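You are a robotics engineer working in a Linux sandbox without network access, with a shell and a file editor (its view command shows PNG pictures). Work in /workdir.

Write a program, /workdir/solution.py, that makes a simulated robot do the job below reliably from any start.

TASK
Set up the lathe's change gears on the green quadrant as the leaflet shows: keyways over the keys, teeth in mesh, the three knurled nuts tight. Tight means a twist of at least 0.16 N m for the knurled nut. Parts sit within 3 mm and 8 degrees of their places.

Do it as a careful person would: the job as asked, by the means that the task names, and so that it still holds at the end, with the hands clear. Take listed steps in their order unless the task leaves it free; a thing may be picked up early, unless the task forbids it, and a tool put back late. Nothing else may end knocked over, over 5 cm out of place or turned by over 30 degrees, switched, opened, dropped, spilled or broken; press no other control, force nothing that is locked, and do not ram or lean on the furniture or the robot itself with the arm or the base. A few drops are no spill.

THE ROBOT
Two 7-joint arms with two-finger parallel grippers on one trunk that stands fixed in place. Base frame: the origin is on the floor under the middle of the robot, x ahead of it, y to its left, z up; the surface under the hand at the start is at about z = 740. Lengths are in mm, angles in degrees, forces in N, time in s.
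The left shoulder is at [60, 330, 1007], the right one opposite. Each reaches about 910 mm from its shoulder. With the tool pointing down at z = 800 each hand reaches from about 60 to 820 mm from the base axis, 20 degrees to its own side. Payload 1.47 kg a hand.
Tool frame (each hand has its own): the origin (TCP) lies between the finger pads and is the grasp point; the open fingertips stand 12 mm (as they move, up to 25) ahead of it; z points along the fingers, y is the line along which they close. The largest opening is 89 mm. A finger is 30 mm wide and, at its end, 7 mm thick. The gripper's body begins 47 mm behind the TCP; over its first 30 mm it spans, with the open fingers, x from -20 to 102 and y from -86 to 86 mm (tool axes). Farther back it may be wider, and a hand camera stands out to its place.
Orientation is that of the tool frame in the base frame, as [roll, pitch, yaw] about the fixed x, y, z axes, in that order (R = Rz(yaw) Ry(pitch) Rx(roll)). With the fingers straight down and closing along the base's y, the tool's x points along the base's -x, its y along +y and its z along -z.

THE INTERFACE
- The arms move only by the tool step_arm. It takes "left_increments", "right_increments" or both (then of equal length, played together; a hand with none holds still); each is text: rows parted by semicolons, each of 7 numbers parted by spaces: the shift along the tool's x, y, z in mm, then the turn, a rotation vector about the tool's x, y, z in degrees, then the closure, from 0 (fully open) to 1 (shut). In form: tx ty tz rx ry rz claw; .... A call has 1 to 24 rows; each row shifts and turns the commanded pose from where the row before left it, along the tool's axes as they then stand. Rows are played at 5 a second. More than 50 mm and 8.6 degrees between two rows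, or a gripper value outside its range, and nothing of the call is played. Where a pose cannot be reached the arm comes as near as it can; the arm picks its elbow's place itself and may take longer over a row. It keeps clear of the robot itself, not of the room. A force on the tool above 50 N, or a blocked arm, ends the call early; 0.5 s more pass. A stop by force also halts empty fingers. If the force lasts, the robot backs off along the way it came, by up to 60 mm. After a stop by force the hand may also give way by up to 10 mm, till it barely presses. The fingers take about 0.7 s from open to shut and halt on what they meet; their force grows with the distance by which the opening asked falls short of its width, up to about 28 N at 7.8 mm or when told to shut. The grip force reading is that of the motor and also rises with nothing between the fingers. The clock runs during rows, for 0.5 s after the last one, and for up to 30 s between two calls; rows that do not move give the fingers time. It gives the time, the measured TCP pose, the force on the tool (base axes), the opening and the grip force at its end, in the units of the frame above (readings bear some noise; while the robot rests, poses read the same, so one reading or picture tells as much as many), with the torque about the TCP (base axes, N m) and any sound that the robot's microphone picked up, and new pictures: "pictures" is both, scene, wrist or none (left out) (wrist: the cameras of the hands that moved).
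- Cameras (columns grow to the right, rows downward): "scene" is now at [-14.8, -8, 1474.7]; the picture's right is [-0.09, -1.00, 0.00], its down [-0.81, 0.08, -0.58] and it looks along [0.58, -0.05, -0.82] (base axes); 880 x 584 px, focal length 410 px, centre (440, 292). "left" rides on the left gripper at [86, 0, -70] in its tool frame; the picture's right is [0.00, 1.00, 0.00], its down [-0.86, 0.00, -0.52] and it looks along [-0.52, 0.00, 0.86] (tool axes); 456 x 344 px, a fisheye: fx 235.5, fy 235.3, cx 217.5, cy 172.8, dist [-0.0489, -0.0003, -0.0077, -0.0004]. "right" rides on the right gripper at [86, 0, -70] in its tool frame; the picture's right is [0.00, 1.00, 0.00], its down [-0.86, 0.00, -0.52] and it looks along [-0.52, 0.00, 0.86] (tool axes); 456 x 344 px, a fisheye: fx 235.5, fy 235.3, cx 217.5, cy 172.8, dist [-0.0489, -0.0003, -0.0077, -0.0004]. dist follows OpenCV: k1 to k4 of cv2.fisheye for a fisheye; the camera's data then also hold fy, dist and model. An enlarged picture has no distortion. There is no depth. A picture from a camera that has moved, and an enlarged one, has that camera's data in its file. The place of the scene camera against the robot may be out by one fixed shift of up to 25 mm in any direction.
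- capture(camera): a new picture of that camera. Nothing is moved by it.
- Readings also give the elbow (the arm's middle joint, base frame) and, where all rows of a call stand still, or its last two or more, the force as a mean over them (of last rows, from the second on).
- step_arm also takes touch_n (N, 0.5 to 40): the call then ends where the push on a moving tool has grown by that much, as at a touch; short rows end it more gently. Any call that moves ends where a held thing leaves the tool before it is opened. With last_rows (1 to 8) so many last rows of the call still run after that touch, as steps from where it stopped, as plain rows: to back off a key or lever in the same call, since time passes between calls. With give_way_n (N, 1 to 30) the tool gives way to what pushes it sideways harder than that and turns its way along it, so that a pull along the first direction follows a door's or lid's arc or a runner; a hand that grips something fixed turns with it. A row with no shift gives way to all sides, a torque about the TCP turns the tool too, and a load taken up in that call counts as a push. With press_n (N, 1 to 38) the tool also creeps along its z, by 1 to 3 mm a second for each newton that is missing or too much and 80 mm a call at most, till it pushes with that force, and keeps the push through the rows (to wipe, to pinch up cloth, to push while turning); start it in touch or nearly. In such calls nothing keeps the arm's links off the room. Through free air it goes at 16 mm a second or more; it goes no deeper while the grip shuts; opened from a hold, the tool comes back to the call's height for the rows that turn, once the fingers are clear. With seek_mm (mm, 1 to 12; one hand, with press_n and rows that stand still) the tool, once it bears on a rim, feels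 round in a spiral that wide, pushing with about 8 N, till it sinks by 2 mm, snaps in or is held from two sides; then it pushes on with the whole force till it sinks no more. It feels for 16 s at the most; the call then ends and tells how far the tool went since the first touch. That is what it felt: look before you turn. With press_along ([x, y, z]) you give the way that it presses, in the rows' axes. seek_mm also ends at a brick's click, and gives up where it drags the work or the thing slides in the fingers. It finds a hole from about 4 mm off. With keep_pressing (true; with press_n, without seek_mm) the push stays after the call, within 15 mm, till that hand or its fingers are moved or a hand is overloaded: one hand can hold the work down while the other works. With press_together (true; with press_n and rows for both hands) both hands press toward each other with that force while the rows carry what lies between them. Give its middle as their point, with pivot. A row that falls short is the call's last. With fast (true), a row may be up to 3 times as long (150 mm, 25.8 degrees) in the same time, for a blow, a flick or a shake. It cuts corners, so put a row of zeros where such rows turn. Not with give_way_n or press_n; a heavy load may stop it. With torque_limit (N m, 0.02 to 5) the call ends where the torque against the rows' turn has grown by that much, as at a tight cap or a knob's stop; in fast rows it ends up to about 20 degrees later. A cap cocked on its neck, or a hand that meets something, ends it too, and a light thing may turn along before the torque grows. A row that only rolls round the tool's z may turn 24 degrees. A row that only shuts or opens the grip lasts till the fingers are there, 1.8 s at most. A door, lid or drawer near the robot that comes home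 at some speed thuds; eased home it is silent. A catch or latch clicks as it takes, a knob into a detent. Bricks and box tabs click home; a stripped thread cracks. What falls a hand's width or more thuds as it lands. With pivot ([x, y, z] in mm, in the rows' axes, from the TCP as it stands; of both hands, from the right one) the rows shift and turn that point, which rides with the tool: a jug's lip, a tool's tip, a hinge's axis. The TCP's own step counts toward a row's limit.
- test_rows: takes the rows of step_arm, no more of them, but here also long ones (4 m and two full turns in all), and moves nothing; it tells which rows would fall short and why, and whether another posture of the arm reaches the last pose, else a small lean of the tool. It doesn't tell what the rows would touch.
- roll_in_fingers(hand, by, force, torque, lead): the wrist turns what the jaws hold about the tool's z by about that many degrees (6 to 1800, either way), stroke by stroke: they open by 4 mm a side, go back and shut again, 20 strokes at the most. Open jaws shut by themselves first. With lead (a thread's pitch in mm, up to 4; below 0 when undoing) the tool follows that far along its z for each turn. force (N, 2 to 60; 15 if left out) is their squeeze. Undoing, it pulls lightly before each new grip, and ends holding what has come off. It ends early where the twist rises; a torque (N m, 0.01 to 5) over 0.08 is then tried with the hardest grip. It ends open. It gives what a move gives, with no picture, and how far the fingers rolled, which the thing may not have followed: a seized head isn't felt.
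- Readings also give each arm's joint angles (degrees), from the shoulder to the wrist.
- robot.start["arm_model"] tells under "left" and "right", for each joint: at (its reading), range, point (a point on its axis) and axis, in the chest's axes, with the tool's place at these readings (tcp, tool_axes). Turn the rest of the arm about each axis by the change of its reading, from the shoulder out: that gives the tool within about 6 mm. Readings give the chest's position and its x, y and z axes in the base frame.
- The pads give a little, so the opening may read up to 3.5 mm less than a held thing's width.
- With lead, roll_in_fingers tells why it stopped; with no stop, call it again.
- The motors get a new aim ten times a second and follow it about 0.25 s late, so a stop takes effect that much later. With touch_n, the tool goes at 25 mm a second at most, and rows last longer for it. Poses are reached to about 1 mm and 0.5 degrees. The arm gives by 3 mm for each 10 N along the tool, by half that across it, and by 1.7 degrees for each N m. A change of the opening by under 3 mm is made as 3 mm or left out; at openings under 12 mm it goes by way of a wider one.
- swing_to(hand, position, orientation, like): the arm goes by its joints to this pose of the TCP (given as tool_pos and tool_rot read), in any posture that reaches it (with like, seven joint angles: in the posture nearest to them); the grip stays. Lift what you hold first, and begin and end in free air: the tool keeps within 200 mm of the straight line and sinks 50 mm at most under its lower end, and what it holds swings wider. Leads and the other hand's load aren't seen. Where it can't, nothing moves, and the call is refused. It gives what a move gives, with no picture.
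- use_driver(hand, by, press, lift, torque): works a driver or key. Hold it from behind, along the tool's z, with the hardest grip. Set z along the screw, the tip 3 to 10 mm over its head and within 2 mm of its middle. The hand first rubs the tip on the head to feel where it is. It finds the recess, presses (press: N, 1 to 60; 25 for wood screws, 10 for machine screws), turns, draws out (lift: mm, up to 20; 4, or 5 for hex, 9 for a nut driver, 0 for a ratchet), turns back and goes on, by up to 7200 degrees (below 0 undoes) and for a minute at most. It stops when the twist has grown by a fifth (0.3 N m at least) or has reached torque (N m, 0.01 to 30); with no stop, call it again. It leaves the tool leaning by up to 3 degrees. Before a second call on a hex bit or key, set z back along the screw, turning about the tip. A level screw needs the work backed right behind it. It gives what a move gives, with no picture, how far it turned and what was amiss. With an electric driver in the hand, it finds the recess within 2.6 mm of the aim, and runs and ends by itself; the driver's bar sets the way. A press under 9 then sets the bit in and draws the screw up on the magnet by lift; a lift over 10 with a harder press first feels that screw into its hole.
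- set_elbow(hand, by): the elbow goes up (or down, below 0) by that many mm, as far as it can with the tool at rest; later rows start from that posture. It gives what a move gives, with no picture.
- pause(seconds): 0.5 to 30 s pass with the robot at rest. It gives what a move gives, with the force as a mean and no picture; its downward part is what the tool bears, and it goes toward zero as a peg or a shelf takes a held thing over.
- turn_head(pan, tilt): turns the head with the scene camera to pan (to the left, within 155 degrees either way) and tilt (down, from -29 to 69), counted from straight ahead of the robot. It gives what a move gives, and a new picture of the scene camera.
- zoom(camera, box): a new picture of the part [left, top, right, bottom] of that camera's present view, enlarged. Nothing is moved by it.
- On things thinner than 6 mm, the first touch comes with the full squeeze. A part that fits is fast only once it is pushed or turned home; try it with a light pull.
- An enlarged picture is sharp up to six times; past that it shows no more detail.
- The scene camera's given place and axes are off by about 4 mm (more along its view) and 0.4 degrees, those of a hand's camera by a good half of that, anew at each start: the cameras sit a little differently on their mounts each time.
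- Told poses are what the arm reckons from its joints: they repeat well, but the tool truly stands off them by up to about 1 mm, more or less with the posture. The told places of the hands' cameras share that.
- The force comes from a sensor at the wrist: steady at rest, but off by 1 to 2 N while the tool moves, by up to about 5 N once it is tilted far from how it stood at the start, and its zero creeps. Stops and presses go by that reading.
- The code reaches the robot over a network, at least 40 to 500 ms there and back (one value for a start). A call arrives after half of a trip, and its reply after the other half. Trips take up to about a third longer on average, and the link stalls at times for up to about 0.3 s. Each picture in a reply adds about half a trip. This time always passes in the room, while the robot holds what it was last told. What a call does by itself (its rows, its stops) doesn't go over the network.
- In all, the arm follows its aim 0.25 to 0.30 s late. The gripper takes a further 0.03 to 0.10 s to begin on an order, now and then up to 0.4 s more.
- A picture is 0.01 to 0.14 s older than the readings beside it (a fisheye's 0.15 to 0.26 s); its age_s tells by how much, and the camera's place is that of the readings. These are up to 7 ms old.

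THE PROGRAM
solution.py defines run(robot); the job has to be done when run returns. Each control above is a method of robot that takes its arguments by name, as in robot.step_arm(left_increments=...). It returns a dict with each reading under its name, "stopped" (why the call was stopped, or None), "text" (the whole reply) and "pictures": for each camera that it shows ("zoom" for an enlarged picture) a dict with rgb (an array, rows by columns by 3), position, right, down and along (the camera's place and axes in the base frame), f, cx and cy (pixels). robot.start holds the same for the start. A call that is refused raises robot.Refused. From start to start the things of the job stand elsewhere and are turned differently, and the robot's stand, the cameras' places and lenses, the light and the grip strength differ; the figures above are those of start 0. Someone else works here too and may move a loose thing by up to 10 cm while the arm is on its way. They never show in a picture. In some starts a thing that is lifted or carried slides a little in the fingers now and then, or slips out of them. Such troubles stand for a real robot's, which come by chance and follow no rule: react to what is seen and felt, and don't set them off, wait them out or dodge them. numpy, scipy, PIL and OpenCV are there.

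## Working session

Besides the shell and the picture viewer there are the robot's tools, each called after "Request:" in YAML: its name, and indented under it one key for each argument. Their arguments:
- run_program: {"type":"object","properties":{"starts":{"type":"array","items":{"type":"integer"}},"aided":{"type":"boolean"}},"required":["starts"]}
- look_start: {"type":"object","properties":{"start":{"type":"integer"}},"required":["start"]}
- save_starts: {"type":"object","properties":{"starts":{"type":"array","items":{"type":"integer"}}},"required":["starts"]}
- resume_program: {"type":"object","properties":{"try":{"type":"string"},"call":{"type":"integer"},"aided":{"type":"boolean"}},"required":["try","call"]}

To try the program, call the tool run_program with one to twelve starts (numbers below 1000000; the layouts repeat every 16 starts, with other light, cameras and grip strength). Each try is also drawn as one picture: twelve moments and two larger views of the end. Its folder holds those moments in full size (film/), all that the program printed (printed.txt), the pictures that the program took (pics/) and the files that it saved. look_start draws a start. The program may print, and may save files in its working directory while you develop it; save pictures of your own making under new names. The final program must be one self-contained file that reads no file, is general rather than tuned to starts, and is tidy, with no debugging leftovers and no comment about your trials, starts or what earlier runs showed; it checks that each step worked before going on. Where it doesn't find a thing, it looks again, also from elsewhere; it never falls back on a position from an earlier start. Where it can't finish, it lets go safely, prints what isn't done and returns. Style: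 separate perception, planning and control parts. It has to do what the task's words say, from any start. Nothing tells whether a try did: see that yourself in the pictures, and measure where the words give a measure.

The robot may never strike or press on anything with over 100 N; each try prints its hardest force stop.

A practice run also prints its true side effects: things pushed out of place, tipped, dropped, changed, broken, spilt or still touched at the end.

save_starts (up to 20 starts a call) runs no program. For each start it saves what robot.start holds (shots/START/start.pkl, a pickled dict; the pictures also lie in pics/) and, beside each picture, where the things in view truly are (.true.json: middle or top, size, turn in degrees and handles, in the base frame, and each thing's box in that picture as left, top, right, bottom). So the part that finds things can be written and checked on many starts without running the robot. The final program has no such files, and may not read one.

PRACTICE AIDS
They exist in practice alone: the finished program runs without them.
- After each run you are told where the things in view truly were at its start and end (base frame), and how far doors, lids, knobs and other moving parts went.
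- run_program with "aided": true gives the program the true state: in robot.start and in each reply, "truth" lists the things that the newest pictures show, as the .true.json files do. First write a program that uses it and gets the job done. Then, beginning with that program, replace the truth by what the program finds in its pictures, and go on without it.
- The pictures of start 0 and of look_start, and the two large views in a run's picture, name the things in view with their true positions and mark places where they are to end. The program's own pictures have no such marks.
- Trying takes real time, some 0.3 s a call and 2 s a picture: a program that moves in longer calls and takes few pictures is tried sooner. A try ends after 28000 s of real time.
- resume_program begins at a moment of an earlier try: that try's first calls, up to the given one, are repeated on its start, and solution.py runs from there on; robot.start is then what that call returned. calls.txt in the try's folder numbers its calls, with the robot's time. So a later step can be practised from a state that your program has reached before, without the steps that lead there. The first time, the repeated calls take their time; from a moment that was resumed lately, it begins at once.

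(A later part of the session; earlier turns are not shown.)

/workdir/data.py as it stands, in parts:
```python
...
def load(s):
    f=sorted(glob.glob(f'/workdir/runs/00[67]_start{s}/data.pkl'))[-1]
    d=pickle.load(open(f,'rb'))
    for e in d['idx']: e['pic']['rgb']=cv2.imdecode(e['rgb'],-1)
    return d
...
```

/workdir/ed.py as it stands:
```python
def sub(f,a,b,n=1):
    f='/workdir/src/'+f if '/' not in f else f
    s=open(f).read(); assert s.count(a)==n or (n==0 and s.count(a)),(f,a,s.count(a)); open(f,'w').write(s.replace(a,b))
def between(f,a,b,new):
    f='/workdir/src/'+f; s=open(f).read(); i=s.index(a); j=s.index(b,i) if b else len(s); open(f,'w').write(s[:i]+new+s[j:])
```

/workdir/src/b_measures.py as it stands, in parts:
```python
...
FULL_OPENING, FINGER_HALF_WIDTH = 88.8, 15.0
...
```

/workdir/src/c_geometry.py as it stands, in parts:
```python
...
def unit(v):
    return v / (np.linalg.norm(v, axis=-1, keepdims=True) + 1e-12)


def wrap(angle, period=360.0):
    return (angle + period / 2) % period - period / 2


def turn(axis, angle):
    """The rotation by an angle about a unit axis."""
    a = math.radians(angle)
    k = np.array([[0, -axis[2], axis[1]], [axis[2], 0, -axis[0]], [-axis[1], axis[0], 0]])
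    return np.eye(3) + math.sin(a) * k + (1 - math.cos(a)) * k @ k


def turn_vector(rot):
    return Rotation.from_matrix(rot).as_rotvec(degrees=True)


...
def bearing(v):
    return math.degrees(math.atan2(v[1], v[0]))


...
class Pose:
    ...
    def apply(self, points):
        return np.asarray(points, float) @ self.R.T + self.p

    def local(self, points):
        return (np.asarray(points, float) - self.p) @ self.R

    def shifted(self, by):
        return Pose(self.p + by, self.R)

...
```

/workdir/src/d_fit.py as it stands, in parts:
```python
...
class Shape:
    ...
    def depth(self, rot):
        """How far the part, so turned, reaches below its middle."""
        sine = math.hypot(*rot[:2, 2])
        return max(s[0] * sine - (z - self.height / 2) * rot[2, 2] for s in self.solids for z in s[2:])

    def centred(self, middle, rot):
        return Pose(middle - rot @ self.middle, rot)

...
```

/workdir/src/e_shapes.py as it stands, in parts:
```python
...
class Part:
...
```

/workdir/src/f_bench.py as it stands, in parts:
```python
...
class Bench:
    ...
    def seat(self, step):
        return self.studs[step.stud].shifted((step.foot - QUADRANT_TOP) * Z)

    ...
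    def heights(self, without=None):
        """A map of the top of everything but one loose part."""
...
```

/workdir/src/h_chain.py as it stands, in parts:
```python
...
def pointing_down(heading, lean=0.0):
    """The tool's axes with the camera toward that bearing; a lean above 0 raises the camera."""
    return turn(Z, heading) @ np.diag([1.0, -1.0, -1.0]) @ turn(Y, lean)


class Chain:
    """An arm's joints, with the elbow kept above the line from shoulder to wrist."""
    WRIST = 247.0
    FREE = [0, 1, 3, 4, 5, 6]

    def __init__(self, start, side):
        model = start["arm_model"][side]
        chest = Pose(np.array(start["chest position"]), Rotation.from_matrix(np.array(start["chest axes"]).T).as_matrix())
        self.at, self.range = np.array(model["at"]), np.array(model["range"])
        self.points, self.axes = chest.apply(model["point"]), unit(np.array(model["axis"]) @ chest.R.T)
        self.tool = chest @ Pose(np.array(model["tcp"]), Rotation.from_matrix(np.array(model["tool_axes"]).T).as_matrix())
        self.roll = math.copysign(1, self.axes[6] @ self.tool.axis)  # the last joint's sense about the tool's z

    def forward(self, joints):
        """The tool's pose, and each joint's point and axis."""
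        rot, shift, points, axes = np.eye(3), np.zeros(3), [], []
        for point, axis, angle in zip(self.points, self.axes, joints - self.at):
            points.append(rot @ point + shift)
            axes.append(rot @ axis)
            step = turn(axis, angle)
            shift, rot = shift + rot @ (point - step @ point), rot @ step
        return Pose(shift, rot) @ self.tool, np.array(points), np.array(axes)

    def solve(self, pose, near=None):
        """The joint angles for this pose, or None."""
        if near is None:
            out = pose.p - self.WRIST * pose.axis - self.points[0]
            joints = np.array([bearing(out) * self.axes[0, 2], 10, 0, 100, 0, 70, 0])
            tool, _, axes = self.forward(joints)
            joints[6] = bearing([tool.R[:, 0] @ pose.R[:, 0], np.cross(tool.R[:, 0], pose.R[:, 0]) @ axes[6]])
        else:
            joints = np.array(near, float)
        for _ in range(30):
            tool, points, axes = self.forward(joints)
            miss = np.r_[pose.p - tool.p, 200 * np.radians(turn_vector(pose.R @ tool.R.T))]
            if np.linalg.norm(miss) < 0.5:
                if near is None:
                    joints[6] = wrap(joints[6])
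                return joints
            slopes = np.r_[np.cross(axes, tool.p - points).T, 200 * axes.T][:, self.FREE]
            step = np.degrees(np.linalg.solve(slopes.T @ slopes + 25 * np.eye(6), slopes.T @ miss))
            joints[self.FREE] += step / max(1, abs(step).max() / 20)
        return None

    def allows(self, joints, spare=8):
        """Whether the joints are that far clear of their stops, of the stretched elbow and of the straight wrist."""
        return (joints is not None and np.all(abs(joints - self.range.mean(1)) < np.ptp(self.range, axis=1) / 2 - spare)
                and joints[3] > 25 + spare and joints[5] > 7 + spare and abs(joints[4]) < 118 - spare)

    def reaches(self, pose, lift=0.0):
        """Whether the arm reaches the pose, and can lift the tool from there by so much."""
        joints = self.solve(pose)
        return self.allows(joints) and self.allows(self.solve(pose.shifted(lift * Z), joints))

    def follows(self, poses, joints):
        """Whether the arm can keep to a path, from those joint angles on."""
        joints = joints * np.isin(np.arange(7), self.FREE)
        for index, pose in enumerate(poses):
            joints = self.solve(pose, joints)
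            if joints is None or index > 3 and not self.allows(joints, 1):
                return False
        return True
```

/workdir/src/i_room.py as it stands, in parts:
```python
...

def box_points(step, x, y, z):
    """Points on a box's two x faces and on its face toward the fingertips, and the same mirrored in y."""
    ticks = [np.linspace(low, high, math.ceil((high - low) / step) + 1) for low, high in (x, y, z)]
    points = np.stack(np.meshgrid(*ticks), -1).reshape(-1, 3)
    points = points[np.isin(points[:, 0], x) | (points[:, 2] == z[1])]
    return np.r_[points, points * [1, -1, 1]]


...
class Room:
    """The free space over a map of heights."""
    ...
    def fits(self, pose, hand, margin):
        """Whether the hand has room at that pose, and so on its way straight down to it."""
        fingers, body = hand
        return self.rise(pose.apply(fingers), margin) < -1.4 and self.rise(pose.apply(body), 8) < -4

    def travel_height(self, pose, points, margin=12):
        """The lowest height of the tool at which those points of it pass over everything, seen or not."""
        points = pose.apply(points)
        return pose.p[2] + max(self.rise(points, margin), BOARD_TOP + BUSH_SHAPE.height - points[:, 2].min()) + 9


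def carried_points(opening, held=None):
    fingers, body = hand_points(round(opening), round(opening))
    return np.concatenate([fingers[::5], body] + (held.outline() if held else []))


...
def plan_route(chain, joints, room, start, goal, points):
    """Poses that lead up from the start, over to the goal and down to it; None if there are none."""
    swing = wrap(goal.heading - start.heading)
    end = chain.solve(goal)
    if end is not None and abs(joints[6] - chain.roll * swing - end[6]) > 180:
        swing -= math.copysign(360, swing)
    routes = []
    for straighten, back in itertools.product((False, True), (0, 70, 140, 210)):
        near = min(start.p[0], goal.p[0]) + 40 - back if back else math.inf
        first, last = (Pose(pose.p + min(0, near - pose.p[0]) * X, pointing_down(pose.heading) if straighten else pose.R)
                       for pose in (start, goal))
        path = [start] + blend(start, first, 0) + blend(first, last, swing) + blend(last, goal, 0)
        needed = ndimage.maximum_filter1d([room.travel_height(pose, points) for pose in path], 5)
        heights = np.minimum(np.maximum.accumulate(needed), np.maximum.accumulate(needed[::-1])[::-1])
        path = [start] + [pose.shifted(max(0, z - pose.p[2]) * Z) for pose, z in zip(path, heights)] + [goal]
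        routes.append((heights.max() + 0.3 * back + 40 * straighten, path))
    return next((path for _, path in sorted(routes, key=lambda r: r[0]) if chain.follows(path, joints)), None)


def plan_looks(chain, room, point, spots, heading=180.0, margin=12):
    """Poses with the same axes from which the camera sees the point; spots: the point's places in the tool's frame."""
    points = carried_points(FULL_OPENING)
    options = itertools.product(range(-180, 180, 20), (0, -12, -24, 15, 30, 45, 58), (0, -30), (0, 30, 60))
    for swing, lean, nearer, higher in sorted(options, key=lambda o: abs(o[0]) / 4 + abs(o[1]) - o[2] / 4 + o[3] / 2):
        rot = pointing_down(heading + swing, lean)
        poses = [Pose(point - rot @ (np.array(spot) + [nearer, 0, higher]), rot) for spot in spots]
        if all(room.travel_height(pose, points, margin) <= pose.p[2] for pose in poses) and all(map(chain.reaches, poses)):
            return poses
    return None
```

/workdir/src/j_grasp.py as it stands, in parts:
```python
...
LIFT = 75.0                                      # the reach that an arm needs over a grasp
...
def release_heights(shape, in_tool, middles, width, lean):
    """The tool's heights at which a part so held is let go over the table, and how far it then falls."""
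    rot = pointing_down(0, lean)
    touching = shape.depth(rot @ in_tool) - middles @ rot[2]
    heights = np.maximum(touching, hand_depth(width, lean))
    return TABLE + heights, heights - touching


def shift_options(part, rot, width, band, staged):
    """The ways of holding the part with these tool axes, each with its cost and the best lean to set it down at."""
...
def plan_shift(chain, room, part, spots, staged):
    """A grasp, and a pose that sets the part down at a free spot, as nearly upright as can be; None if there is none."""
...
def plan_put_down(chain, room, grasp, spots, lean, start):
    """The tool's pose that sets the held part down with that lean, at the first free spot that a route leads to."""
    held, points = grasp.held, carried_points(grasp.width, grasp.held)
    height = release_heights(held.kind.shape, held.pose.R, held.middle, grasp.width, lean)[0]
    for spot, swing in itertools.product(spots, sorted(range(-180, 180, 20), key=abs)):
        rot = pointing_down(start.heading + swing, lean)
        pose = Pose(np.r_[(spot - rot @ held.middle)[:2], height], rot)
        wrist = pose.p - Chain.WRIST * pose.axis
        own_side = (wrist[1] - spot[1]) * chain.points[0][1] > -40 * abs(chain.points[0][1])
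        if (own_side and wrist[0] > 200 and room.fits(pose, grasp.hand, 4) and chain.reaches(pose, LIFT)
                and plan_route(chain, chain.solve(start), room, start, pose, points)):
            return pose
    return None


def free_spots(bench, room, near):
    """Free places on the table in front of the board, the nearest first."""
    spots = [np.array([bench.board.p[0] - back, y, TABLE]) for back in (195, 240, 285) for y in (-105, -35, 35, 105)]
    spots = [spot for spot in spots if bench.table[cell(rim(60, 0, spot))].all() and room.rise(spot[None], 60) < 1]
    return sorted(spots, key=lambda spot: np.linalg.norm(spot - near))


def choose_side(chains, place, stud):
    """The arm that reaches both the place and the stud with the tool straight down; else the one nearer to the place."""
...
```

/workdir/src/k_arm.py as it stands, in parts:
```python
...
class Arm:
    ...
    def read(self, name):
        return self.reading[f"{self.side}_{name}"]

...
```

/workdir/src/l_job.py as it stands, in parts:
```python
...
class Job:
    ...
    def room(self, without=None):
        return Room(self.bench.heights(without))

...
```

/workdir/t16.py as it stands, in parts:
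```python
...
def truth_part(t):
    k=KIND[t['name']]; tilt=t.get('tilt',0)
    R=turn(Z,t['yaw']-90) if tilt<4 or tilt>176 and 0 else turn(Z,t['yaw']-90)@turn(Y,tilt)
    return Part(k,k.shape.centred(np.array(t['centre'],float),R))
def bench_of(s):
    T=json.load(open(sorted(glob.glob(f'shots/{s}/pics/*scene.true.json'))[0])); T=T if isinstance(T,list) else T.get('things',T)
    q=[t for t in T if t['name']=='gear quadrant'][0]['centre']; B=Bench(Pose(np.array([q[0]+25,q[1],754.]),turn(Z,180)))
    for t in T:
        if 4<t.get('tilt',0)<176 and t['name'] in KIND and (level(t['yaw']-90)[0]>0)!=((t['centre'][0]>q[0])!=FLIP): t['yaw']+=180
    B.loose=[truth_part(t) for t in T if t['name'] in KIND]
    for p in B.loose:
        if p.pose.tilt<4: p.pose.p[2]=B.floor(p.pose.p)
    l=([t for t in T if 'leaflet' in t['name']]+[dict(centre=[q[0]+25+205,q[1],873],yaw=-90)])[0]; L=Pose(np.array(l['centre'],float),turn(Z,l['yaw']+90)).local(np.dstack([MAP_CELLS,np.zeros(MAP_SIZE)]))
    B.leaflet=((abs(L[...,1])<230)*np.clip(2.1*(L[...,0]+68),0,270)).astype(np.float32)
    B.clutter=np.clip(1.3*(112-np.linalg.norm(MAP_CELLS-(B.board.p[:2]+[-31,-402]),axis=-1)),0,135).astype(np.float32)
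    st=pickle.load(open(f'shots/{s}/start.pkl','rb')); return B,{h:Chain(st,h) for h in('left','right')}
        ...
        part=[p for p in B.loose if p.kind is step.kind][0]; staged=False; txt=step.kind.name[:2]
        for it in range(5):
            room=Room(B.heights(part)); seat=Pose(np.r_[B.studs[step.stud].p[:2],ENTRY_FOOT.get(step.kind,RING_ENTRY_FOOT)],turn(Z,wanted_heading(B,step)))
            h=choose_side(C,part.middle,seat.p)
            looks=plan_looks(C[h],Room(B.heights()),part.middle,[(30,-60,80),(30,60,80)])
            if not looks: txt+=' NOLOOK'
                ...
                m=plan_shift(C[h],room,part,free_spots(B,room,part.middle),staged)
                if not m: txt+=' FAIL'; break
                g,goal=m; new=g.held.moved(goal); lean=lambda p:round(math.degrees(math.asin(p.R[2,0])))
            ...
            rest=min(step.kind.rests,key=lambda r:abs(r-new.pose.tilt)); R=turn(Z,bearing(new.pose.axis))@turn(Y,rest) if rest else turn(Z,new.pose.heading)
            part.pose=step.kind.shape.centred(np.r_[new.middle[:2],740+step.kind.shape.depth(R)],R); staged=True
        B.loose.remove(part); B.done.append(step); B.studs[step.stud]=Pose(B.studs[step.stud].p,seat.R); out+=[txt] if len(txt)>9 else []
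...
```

View /workdir/my/around.png

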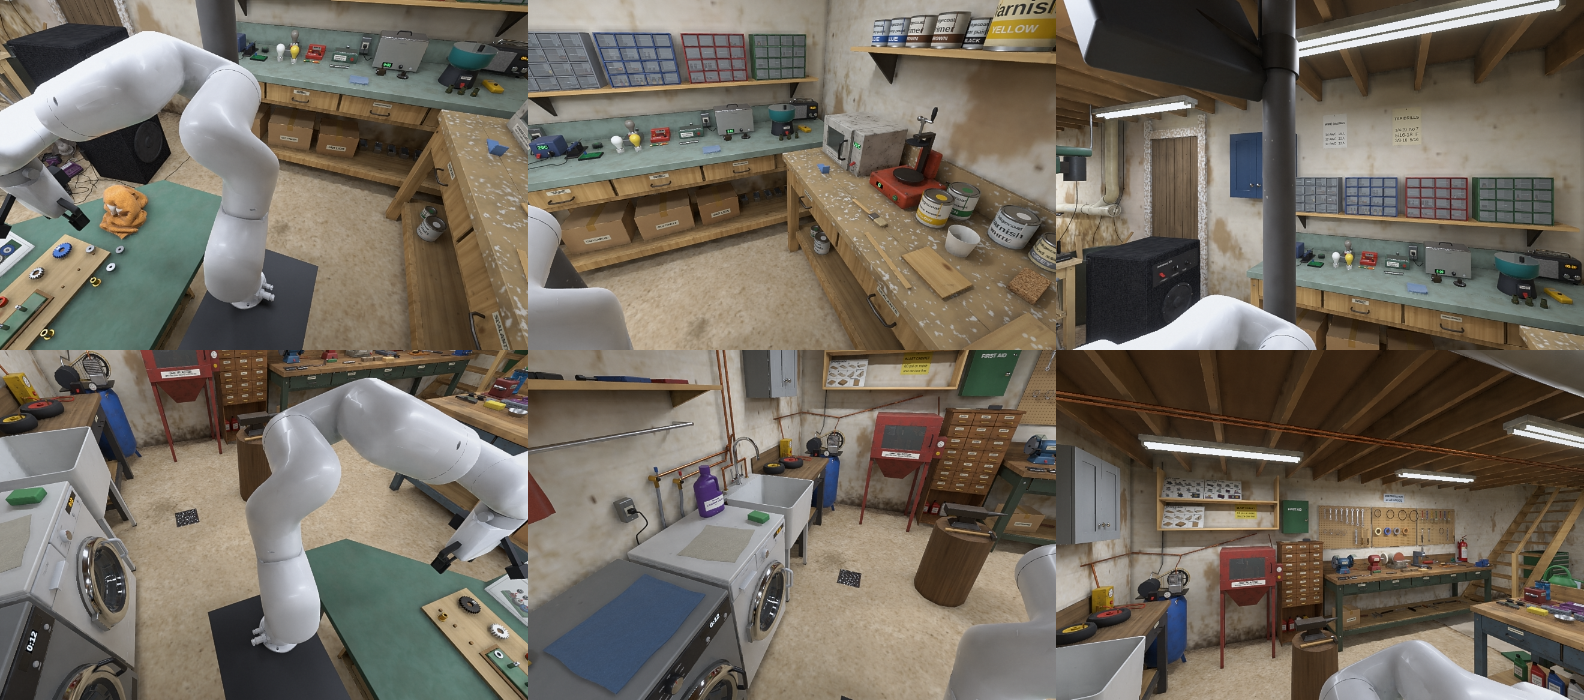

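```bash
cd /workdir && cp -r src my/src_v1 && python3 - <<'E'
from ed import *
between('h_chain.py','class Chain:',None,'''class Chain:
    """An arm's joints, with the elbow kept up and leaning inward, away from whatever stands beside the robot."""
    WRIST, ELBOW_LEAN, WIDEST_BEARING = 247.0, 22.0, 24.0
    UNFOLDED = np.array([25.0, 0, 0, 105, 0, 75, 0])  # a posture that lies between any other and those for work

    def __init__(self, start, side):
        model = start["arm_model"][side]
        chest = Pose(np.array(start["chest position"]), Rotation.from_matrix(np.array(start["chest axes"]).T).as_matrix())
        self.at, self.range = np.array(model["at"]), np.array(model["range"])
        self.points, self.axes = chest.apply(model["point"]), unit(np.array(model["axis"]) @ chest.R.T)
        self.tool = chest @ Pose(np.array(model["tcp"]), Rotation.from_matrix(np.array(model["tool_axes"]).T).as_matrix())
        self.outward = math.copysign(1, self.points[0][1])
        self.roll = math.copysign(1, self.axes[6] @ self.tool.axis)  # the last joint's sense about the tool's z

    def forward(self, joints):
        """The tool's pose, and each joint's point and axis."""
        rot, shift, points, axes = np.eye(3), np.zeros(3), [], []
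        for point, axis, angle in zip(self.points, self.axes, joints - self.at):
            points.append(rot @ point + shift)
            axes.append(rot @ axis)
            step = turn(axis, angle)
            shift, rot = shift + rot @ (point - step @ point), rot @ step
        return Pose(shift, rot) @ self.tool, np.array(points), np.array(axes)

    def solve(self, pose, near=None):
        """The joint angles for this pose, or None."""
        outward = self.outward * bearing(pose.p - self.WRIST * pose.axis - self.points[0])
        if outward > self.WIDEST_BEARING:
            return None
        if near is None:
            joints = np.array([50 - outward, 30, -50, 100, 25, 65, 0])
            tool, _, axes = self.forward(joints)
            joints[6] = bearing([tool.R[:, 0] @ pose.R[:, 0], np.cross(tool.R[:, 0], pose.R[:, 0]) @ axes[6]])
        else:
            joints = np.array(near, float)
        for _ in range(30):
            tool, points, axes = self.forward(joints)
            lean = self.outward * math.sin(math.radians(self.ELBOW_LEAN)) - axes[3, 2]
            miss = np.r_[pose.p - tool.p, 200 * np.radians(turn_vector(pose.R @ tool.R.T)), 200 * lean]
            if np.linalg.norm(miss) < 0.5:
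                if near is None:
                    joints[6] = wrap(joints[6])
                return joints
            leans = np.r_[np.cross(axes[:3], axes[3])[:, 2], np.zeros(4)]
            slopes = np.c_[np.cross(axes, tool.p - points), 200 * axes, 200 * leans].T
            step = np.degrees(np.linalg.solve(slopes.T @ slopes + 25 * np.eye(7), slopes.T @ miss))
            joints += step / max(1, abs(step).max() / 20)
        return None

    def allows(self, joints, spare=8):
        """Whether the joints are that far clear of their stops, of the stretched elbow and of the straight wrist."""
        return (joints is not None and np.all(abs(joints - self.range.mean(1)) < np.ptp(self.range, axis=1) / 2 - spare)
                and joints[1] > 0 and joints[3] > 25 + spare and joints[5] > 7 + spare and abs(joints[4]) < 138 - spare)

    def reaches(self, pose, lift=0.0):
        """Whether the arm reaches the pose, and can lift the tool from there by so much."""
        joints = self.solve(pose)
        return self.allows(joints) and self.allows(self.solve(pose.shifted(lift * Z), joints))

    def along(self, poses, joints):
        """The joint angles for each pose of a path, from those angles on; None if the arm can't keep to the path."""
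        postures = []
        for pose in poses:
            joints = self.solve(pose, joints)
            if joints is None or len(postures) > 3 and not self.allows(joints, 1):
                return None
            postures.append(joints)
        return postures
''')
sub('i_room.py','''    return next((path for _, path in sorted(routes, key=lambda r: r[0]) if chain.follows(path, joints)), None)
''','''    return next((path for _, path in sorted(routes, key=lambda r: r[0]) if chain.along(path, joints)), None)


def plan_swings(chain, joints, room, path, points):
    """The few poses of a path, each with its joint angles, between which the joints can move evenly."""
    def clear(first, last):
        poses = [chain.forward(q)[0] for q in np.linspace(first, last, 3 + int(abs(last - first).max() / 3))]
        drops = [room.travel_height(pose, points) - pose.p[2] for pose in poses]
        return max(drops) < max(drops[0], drops[-1], 0) + 2 and np.linalg.norm(poses[-1].p - poses[0].p) < LONGEST_SWING

    stops, swings = list(zip(path, chain.along(path, joints) or [])), []
    while stops:
        index = next(k for k in reversed(range(len(stops))) if k == 0 or clear(joints, stops[k][1]))
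        swings.append(stops[index])
        joints, stops = stops[index][1], stops[index + 1:]
    return swings
''')
sub('i_room.py','''def box_points(''','''LONGEST_SWING = 260.0


def box_points(''')
sub('i_room.py','''def plan_looks(chain, room, point, spots, heading=180.0, margin=12):
    """Poses with the same axes from which the camera sees the point; spots: the point's places in the tool's frame."""
    points = carried_points(FULL_OPENING)
''','''def plan_looks(chain, room, points, point, spots, heading=180.0, margin=12):
    """Poses with the same axes from which the camera sees the point; spots: the point's places in the tool's frame."""
''')
sub('j_grasp.py','''own_side = (wrist[1] - spot[1]) * chain.points[0][1] > -40 * abs(chain.points[0][1])''','''own_side = (wrist[1] - spot[1]) * chain.outward > -40''')
E
sed -i 's/plan_looks(C\[h\],Room(B.heights()),part.middle/plan_looks(C[h],Room(B.heights()),carried_points(FULL_OPENING),part.middle/' t16.py
cat > t19.py <<'E'
exec(open('lib.py').read())
st=pickle.load(open('shots/4/start.pkl','rb'))
for h,sg in(('left',1),('right',-1)):
    C=Chain(st,h); print(h,C.forward(C.UNFOLDED)[0].p,C.forward(C.UNFOLDED)[0].heading)
    for p in((400,380,1060),(590,20,830),(590,20,900),(700,300,800),(350,100,780),(300,35,900),(480,400,780),(640,-100,830),(750,100,830)):
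      for hd,ln in((-90*sg,0),(180,0),(180,50),(90*sg,50),(-90*sg,50),(0,50)):
        P=Pose(np.array(p,float)*[1,sg,1],pointing_down(hd,ln)); q=C.solve(P)
        if h=='right' and (ln==0 and hd==180 or p in((350,100,780),(590,20,830),(400,380,1060))): print(p,hd,ln,None if q is None else (q.round(),C.allows(q),C.forward(q)[1][3].round()))
E
python3 t19.py
```

```text
left [ 494.68  127.5  1039.21] -24.99871738262825
right [ 494.67 -127.4  1039.22] 24.988281520471066
(400, 380, 1060) 90 0 (array([ 119.,   37., -141.,  126.,   22.,   85., -121.]), np.True_, array([  21., -189., 1266.]))
(400, 380, 1060) 180 0 (array([ 119.,   37., -141.,  126.,   22.,   85.,  149.]), np.True_, array([  21., -189., 1266.]))
(400, 380, 1060) 180 50 (array([ 41.,  26., -59.,  86.,   4., 127., 156.]), np.True_, array([ 204., -263., 1259.]))
(400, 380, 1060) -90 50 (array([ 146.,   32., -134.,  134.,  -28.,   78.,  104.]), np.True_, array([ -21., -231., 1276.]))
(400, 380, 1060) 90 50 None
(400, 380, 1060) 0 50 (array([ 140.,   70., -156.,  166.,   60.,   45.,  -52.]), np.True_, array([-124., -149., 1154.]))
(590, 20, 830) 90 0 (array([ 57.,  41., -35.,  89.,  26.,  58., -75.]), np.True_, array([ 209., -157., 1198.]))
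(590, 20, 830) 180 0 (array([  57.,   41.,  -35.,   89.,   26.,   58., -165.]), np.True_, array([ 209., -157., 1198.]))
(590, 20, 830) 180 50 None
(590, 20, 830) -90 50 None
(590, 20, 830) 90 50 (array([  47.,   39.,  -37.,  104.,   87.,   67., -128.]), np.True_, array([ 231., -193., 1208.]))
(590, 20, 830) 0 50 (array([ 70.,  34., -42., 114., -96.,   9., 135.]), np.False_, array([ 159., -158., 1229.]))
(590, 20, 900) 180 0 (array([  59.,   37.,  -38.,   84.,   24.,   67., -164.]), np.True_, array([ 197., -168., 1216.]))
(700, 300, 800) 180 0 (array([ 24.,  48., -30.,  81.,  26.,  58., 168.]), np.False_, array([ 298., -252., 1169.]))
(350, 100, 780) 90 0 (array([121.,  22., -78., 147.,  41.,  35., -81.]), np.True_, array([  41., -199., 1274.]))
(350, 100, 780) 180 0 (array([ 121.,   22.,  -78.,  147.,   41.,   35., -171.]), np.False_, array([  41., -199., 1274.]))
(350, 100, 780) 180 50 (array([  56.,   41.,  -35.,  106.,   35.,   93., -178.]), np.False_, array([ 210., -161., 1200.]))
(350, 100, 780) -90 50 (array([ 89.,  38., -37., 115.,  -8.,  74., 145.]), np.True_, array([  95., -117., 1212.]))
(350, 100, 780) 90 50 (array([  91.,   23.,  -73.,  155.,   99.,   67., -153.]), np.True_, array([ 108., -200., 1270.]))
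(350, 100, 780) 0 50 (array([ 133.,   23.,  -78.,  156., -111.,   22.,  169.]), np.False_, array([  14., -206., 1273.]))
(300, 35, 900) 180 0 (array([ 167.,   25., -119.,  140.,   27.,   56., -150.]), np.True_, array([ -29., -262., 1283.]))
(480, 400, 780) 180 0 (array([ 54.,  25., -61., 136.,  38.,  38., 143.]), np.True_, array([ 185., -238., 1261.]))
(640, -100, 830) 180 0 None
(750, 100, 830) 180 0 None
```

```bash
cd /workdir && (python3 t16.py 'range(8)' > my/t16a.txt 2>&1 & python3 t16.py 'range(8,16)' > my/t16b.txt 2>&1; wait); cat my/t16a.txt my/t16b.txt
```

```text
0 5s kn r90 x6 m2
1 4s 
2 8s ke L160/24 [l-14/30 w22 m2>-54/30 t99] [l-54/-15 w16 m4>-74/60 t23] l-74|co L-160/12 l-90|co L160/12 r-90
3 8s co L-160/12 l-90|co L160/12 r-90|24 r-60 x-6|kn L160/12 [r2/24 w24 m4>42/24 t89] [l42/-21 w24 m4>-98/57 t11] l0
4 4s ke l178 x-4|co L-160/12 l-90|co L160/12 r-90
5 5s ke L-160/12 l111|co L-160/12 l-90|co L160/12 r-90
6 4s co L-160/12 l-90|co L160/12 r-90
7 8s ke [l-152/6 w16 m4>-152/6 t98] [r28/-15 w16 m4>88/60 t23] r108
8 10s ke [r-173/-15 w16 m4>147/60 t23] r137|ke L140/12 [l105/0 w16 m4>105/0 t0] r112|20 L160/12 r-90
9 23s ke [r8/57 w16 m4>8/-24 t17] r168|ke L-160/24 [r-10/27 w22 m1>50/27 t99] [r-130/57 w16 m4>-130/-24 t17] r70|20 L160/12 r-90|kn L180/24 [r-135/-3 w24 m2>-135/-3 t179] [r75/57 w24 m4>15/-21 t102] FAIL
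10 4s ke r174 x-2|ke r-105 x-4 m2
11 4s 20 L160/12 r-90
12 12s co L-140/12 [r0/6 w25 m4>0/6 t0] r-90|co L160/12 r-90|20 L140/12 l-90|kn r0 x6 m2|kn L-160/12 [r5/24 w24 m2>45/24 t90] [r45/-21 w24 m4>65/57 t11] r0
13 16s ke [r-10/57 w16 m4>-10/-24 t17] r150|co L-160/24 [l0/6 w25 m4>0/6 t0] r-90|co L-140/12 [r0/6 w25 m4>0/6 t0] l-90|20 L-160/12 l-90|kn L160/24 [r10/24 w24 m2>70/60 t22] r0
14 13s ke L180/24 [r30/6 w16 m4>30/6 t0] r79|20 L160/12 r-90|kn [r1/0 w24 m4>1/0 t90] FAIL|kn [r-7/24 w24 m4>53/24 t90] [r53/-21 w24 m4>73/57 t12] r0
15 19s ke L160/24 [l-8/27 w22 m2>-48/27 t99] [r132/57 w16 m4>172/-24 t17] r12|co L-160/12 l-90|co L160/12 r-90|kn [r0/0 w24 m4>0/0 t180] [r105/57 w24 m4>5/-21 t102] FAIL
```

```bash
cd /workdir && cat > t20.py <<'E'
import sys; sys.argv=sys.argv[:1]; __name__='x'
exec(open('t16.py').read())
B,C=bench_of(9); B.loose=[]; room=Room(B.heights())
# for a nut on its side at each staging spot: which axis bearings can be righted, by which arm
for spot in free_spots(B,room,np.array([400,0,740])):
    out=''
    for h in C:
        out+=' '+h[0]+' '
        for b in range(0,360,20):
            R=turn(Z,b)@turn(Y,90); part=Part(NUT,NUT.shape.centred(np.r_[spot[:2],740+NUT.shape.depth(R)],R))
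            ok=[C[h].reaches(Pose(part.middle-17*pointing_down(hd,ln)[:,2],pointing_down(hd,ln)),LIFT) for hd,ln in((b,-21),(b+180,57))]
            out+=' abX'[ok[0]+2*ok[1]]
    print(spot[:2],out)
E
python3 t20.py
```

```text
[420. -35.]  l XXXXXXaa bXXXXaaaa r aaaXXXXXX  aaXXXXX
[420.  35.]  l aXXXXXaa  XXXXXXaa r XaaaaXXXXb aaXXXXX
[375. -35.]  l XXXXXXa  bXXXXXaaa r aaaXXXXXX   aXXXXX
[375.  35.]  l aXXXXXa   XXXXXXaa r XaaaXXXXXb  aXXXXX
[330. -35.]  l XXXXXaa  bXXXXXXaa r aaaXXXXXXb  aXXXXa
[330.  35.]  l aaXXXXa  bXXXXXXaa r XaaXXXXXXb  aaXXXX
[ 420. -105.]  l aXXXXXaa XXXXaaaaa r aaXXXXXXb  aaXXXXa
[420. 105.]  l aaXXXXaa  bXXXXXXa r aaaaaaXXXX aaXXXXX
[ 375. -105.]  l XXXXXaa  XXXXaaaaa r aaXXXXXXb  aaXXXaa
[375. 105.]  l aaaXXXaa  bXXXXXXa r XaaaaaXXXX  aaXXXX
[ 330. -105.]  l XXXXXaa  XXXXXaaaa r aaXXXXXXb    XXaaa
[330. 105.]  l aaaaXX    bXXXXXXa r XaaaaXXXXX  aaXXXX
```

```bash
cd /workdir && python3 - <<'E'
from ed import *
between('j_grasp.py','def plan_put_down(','def free_spots','''def plan_put_down(chain, room, grasp, spots, lean, start):
    """The tool's pose that sets the held part down with that lean, at the first free spot that a route leads to.

    A part that still lies is laid crosswise, so that either arm can take it up again.
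    """
    held, points = grasp.held, carried_points(grasp.width, grasp.held)
    height = release_heights(held.kind.shape, held.pose.R, held.middle, grasp.width, lean)[0]
    for spot, swing in itertools.product(spots, sorted(range(-180, 180, 15), key=abs)):
        rot = pointing_down(start.heading + swing, lean)
        pose, axis = Pose(np.r_[(spot - rot @ held.middle)[:2], height], rot), rot @ held.pose.axis
        wrist = pose.p - Chain.WRIST * pose.axis
        own_side = (wrist[1] - spot[1]) * chain.outward > -40 and wrist[0] > 200
        crosswise = abs(axis[2]) > 0.8 or 55 < abs(bearing(axis)) < 95
        if (own_side and crosswise and room.fits(pose, grasp.hand, 4) and chain.reaches(pose, LIFT)
                and plan_route(chain, chain.solve(start), room, start, pose, points)):
            return pose
    return None


''')
E
python3 - <<'E'
s=open('/workdir/t16.py').read()
s=s.replace("for it in range(5):","h=None\n        for it in range(7):")
s=s.replace("h=choose_side(C,part.middle,seat.p)","h=h or choose_side(C,part.middle,seat.p)")
s=s.replace("if not m: txt+=' FAIL'; break","if not m: txt+=' SWAP'; h='left' if h=='right' else 'right'; continue")
s=s.replace("staged=True","staged=True; h=None")
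open('/workdir/t16.py','w').write(s)
E
(python3 t16.py '[2,3,7,8,9]' > my/t16a.txt 2>&1 & python3 t16.py 'range(12,16)' > my/t16b.txt 2>&1; wait); cat my/t16a.txt my/t16b.txt | sed 's/|\(co\|20\) L[-0-9/]* [lr]-90//g'
```

```text
2 8s ke L160/24 [l-14/30 w22 m2>-59/30 t99] [l-59/-15 w16 m4>-74/60 t23] l-74
3 8s co L-160/12 l-90|24 r-60 x-6|kn L160/12 [r2/24 w24 m4>62/24 t89] [l62/-21 w24 m4>-13/57 t11] l0
7 20s ke [l-152/6 w16 m4>-122/6 t98] [r58/-15 w16 m4>88/63 t21] r108|kn SWAP SWAP SWAP SWAP SWAP SWAP SWAP
8 10s ke [r-173/-15 w16 m4>142/60 t23] r132|ke L140/12 [l105/0 w16 m4>105/0 t0] r112
9 24s ke [r8/57 w16 m4>8/-24 t17] r168|ke L-160/24 [r-10/27 w22 m1>65/27 t99] [r-115/57 w16 m4>-115/-24 t17] r85|kn L180/24 [r-135/-3 w24 m2>-135/-3 t179] [r75/57 w24 m4>-90/-21 t102] [r90/-21 w24 m4>90/57 t11] r0
12 12s co L-140/12 [r0/6 w25 m4>0/6 t0] r-90|kn r0 x6 m2|kn L-160/12 [r5/24 w24 m2>65/24 t90] [r65/-21 w24 m4>65/57 t11] r0
13 16s ke [r-10/57 w16 m4>-10/-24 t17] r150|co L-160/24 [l0/6 w25 m4>0/6 t0] r-90|co L-140/12 [r0/6 w25 m4>0/6 t0] l-90|kn L160/24 [r10/24 w24 m2>70/60 t22] r0
14 14s ke L180/24 [r30/6 w16 m4>30/6 t0] r79|kn [r1/0 w24 m4>-89/0 t90] [r91/-21 w24 m4>91/57 t11] r0|kn [r-7/24 w24 m4>68/24 t90] [r68/-21 w24 m4>68/57 t11] r0
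15 21s ke L160/24 [l-8/27 w22 m2>-68/27 t99] [r112/57 w16 m4>172/-24 t17] r12|kn [r0/0 w24 m4>0/0 t180] [r105/57 w24 m4>-120/-21 t102] [r60/-21 w24 m4>75/57 t11] r0
```

```bash
cd /workdir && cat > t20.py <<'E'
import sys; sys.argv=sys.argv[:1]; __name__='x'
exec(open('t16.py').read())
B,C=bench_of(7)
for p in B.loose:
    if p.kind is NUT: print(p.middle,p.pose.tilt,bearing(p.pose.axis),B.board.local(p.middle))
B.loose=[p for p in B.loose if p.kind is NUT]
for part in B.loose:
    room=Room(B.heights(part)); toward=bearing(part.pose.axis)
    for h in C:
        for hd in(toward,toward+180):
            print(h,round(wrap(hd)),[ (ln,len(shift_options(part,pointing_down(hd,ln),NUT.width,NUT.band,False))) for ln in LEANS[::2] if C[h].reaches(Pose(part.middle-17*pointing_down(hd,ln)[:,2],pointing_down(hd,ln)),LIFT)]) if part.pose.tilt>5 else 0
E
python3 t20.py; grep -n -B1 -A12 '"knurled nut"' shots/7/pics/*scene.true.json | tr -d ' \n' | cut -c1-1200
```

```text
[452. -30. 750.] 18.999999999999996 149.0 [113.  10.  -4.]
[436.   32.  747.5] 0.0 0.0 [129.  -52.   -6.5]
[ 436.  -279.   747.5] 0.0 0.0 [129.  259.   -6.5]
left 149 [(-18, 142)]
left -31 [(-30, 89), (-24, 100), (-18, 115), (-12, 131), (-6, 155), (0, 164), (6, 154), (12, 150), (18, 142)]
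right 149 [(-30, 155), (-24, 149), (-18, 142), (-12, 150), (-6, 156), (0, 165), (6, 162), (12, 141), (18, 128), (24, 116), (30, 103), (36, 88), (42, 69), (48, 65), (54, 64), (60, 66), (66, 60)]
right -31 [(-30, 89), (-24, 100), (-18, 115), (-12, 131), (-6, 155), (0, 164), (6, 154), (12, 150), (18, 142), (24, 149), (30, 155), (36, 156), (42, 183), (48, 148), (54, 135), (60, 124), (66, 109)]
1:{"time_s":0.0,"things":[{"name":"keyedbush","centre":[414.0,181.0,752.0],"size":[22.0,22.0,24.0],"yaw":104.0,"tilt":0,"foot_top_z":[740.0,764.0],"box":[295,328,308,343]},{"name":"keyedbush","centre":[415.0,-82.0,752.0],"size":[22.0,22.0,24.0],"yaw":18.0,"tilt":0,"foot_top_z":[740.0,764.0],"box":[429,307,440,321]},{"name":"keyedbush","centre":[697.0,139.0,749.0],"size":[22.0,22.0,24.0],"yaw":118.0,"tilt":98,"foot_top_z":[734.0,764.0],"box":[315,221,325,233]},{"name":"smallsteelgear","centre":[610.0,-145.0,766.0],"size":[36.0,36.0,10.0],"yaw":-90.0,"tilt":0,"foot_top_z":[761.0,771.0],"box":[439,226,455,239]},{"name":"largeirongear","centre":[605.0,185.0,766.0],"size":[58.0,58.0,10.0],"yaw":-90.0,"tilt":0,"foot_top_z":[761.0,771.0],"box":[284,244,312,267]},{"name":"whitenylongear","centre":[610.0,95.0,766.0],"size":[44.0,44.0,10.0],"yaw":-90.0,"tilt":0,"foot_top_z":[761.0,771.0],"box":[329,239,350,256]},{"name":"bluenylongear","centre":[605.0,-225.0,766.0],"size":[52.0,52.0,10.0],"yaw":-90.0,"tilt":0,"foot_top_z":[761.0,771.0],"box":[470,220,493,239]},{"name":"spacercollar","centre":[627.0,15.0,766.0],"size":[25.0,25.0,10.0],"yaw":-90.0,"tilt":0,"foot_top_z":[761.0,771.0],"box":[369
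```

```bash
cd /workdir && cat > t20.py <<'E'
import sys; sys.argv=sys.argv[:1]; __name__='x'
exec(open('t16.py').read())
B,C=bench_of(7)
B.loose=[p for p in B.loose if p.kind is NUT]; part=B.loose[0]; room=Room(B.heights(part))
print(free_spots(B,room,part.middle))
_p=plan_put_down; n=[0]
def plan_put_down(*a): n[0]+=1; return _p(*a)
print(plan_shift(C['right'],room,part,free_spots(B,room,part.middle),False),n)
E
python3 t20.py
```

```text
[array([370., -35., 740.]), array([ 370., -105.,  740.]), array([325., -35., 740.]), array([325.,  35., 740.]), array([ 325., -105.,  740.]), array([370., 105., 740.]), array([280., -35., 740.]), array([280.,  35., 740.]), array([325., 105., 740.]), array([ 280., -105.,  740.]), array([280., 105., 740.])]
None [0]
```

```bash
cd /workdir && python3 - <<'E'
s=open('/workdir/t16.py').read()
s=s.replace("    B.loose=[truth_part(t)","    for t in T:\n        if 4<t.get('tilt',0)<30 and t['name']=='knurled nut' and t['centre'][0]<q[0]: t['yaw']=90\n    B.loose=[truth_part(t)")
open('/workdir/t16.py','w').write(s)
E
python3 t16.py '[7]'; grep -n "def room\|def park\|def do" src/l_job.py
```

```text
7 8s ke [l-152/6 w16 m4>-122/6 t98] [r58/-15 w16 m4>88/63 t21] r108|kn [l0/-15 w24 m4>0/3 t0] l0
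30:    def do(self, step):
44:    def room(self, without=None):
53:    def park(self, *arms):
```

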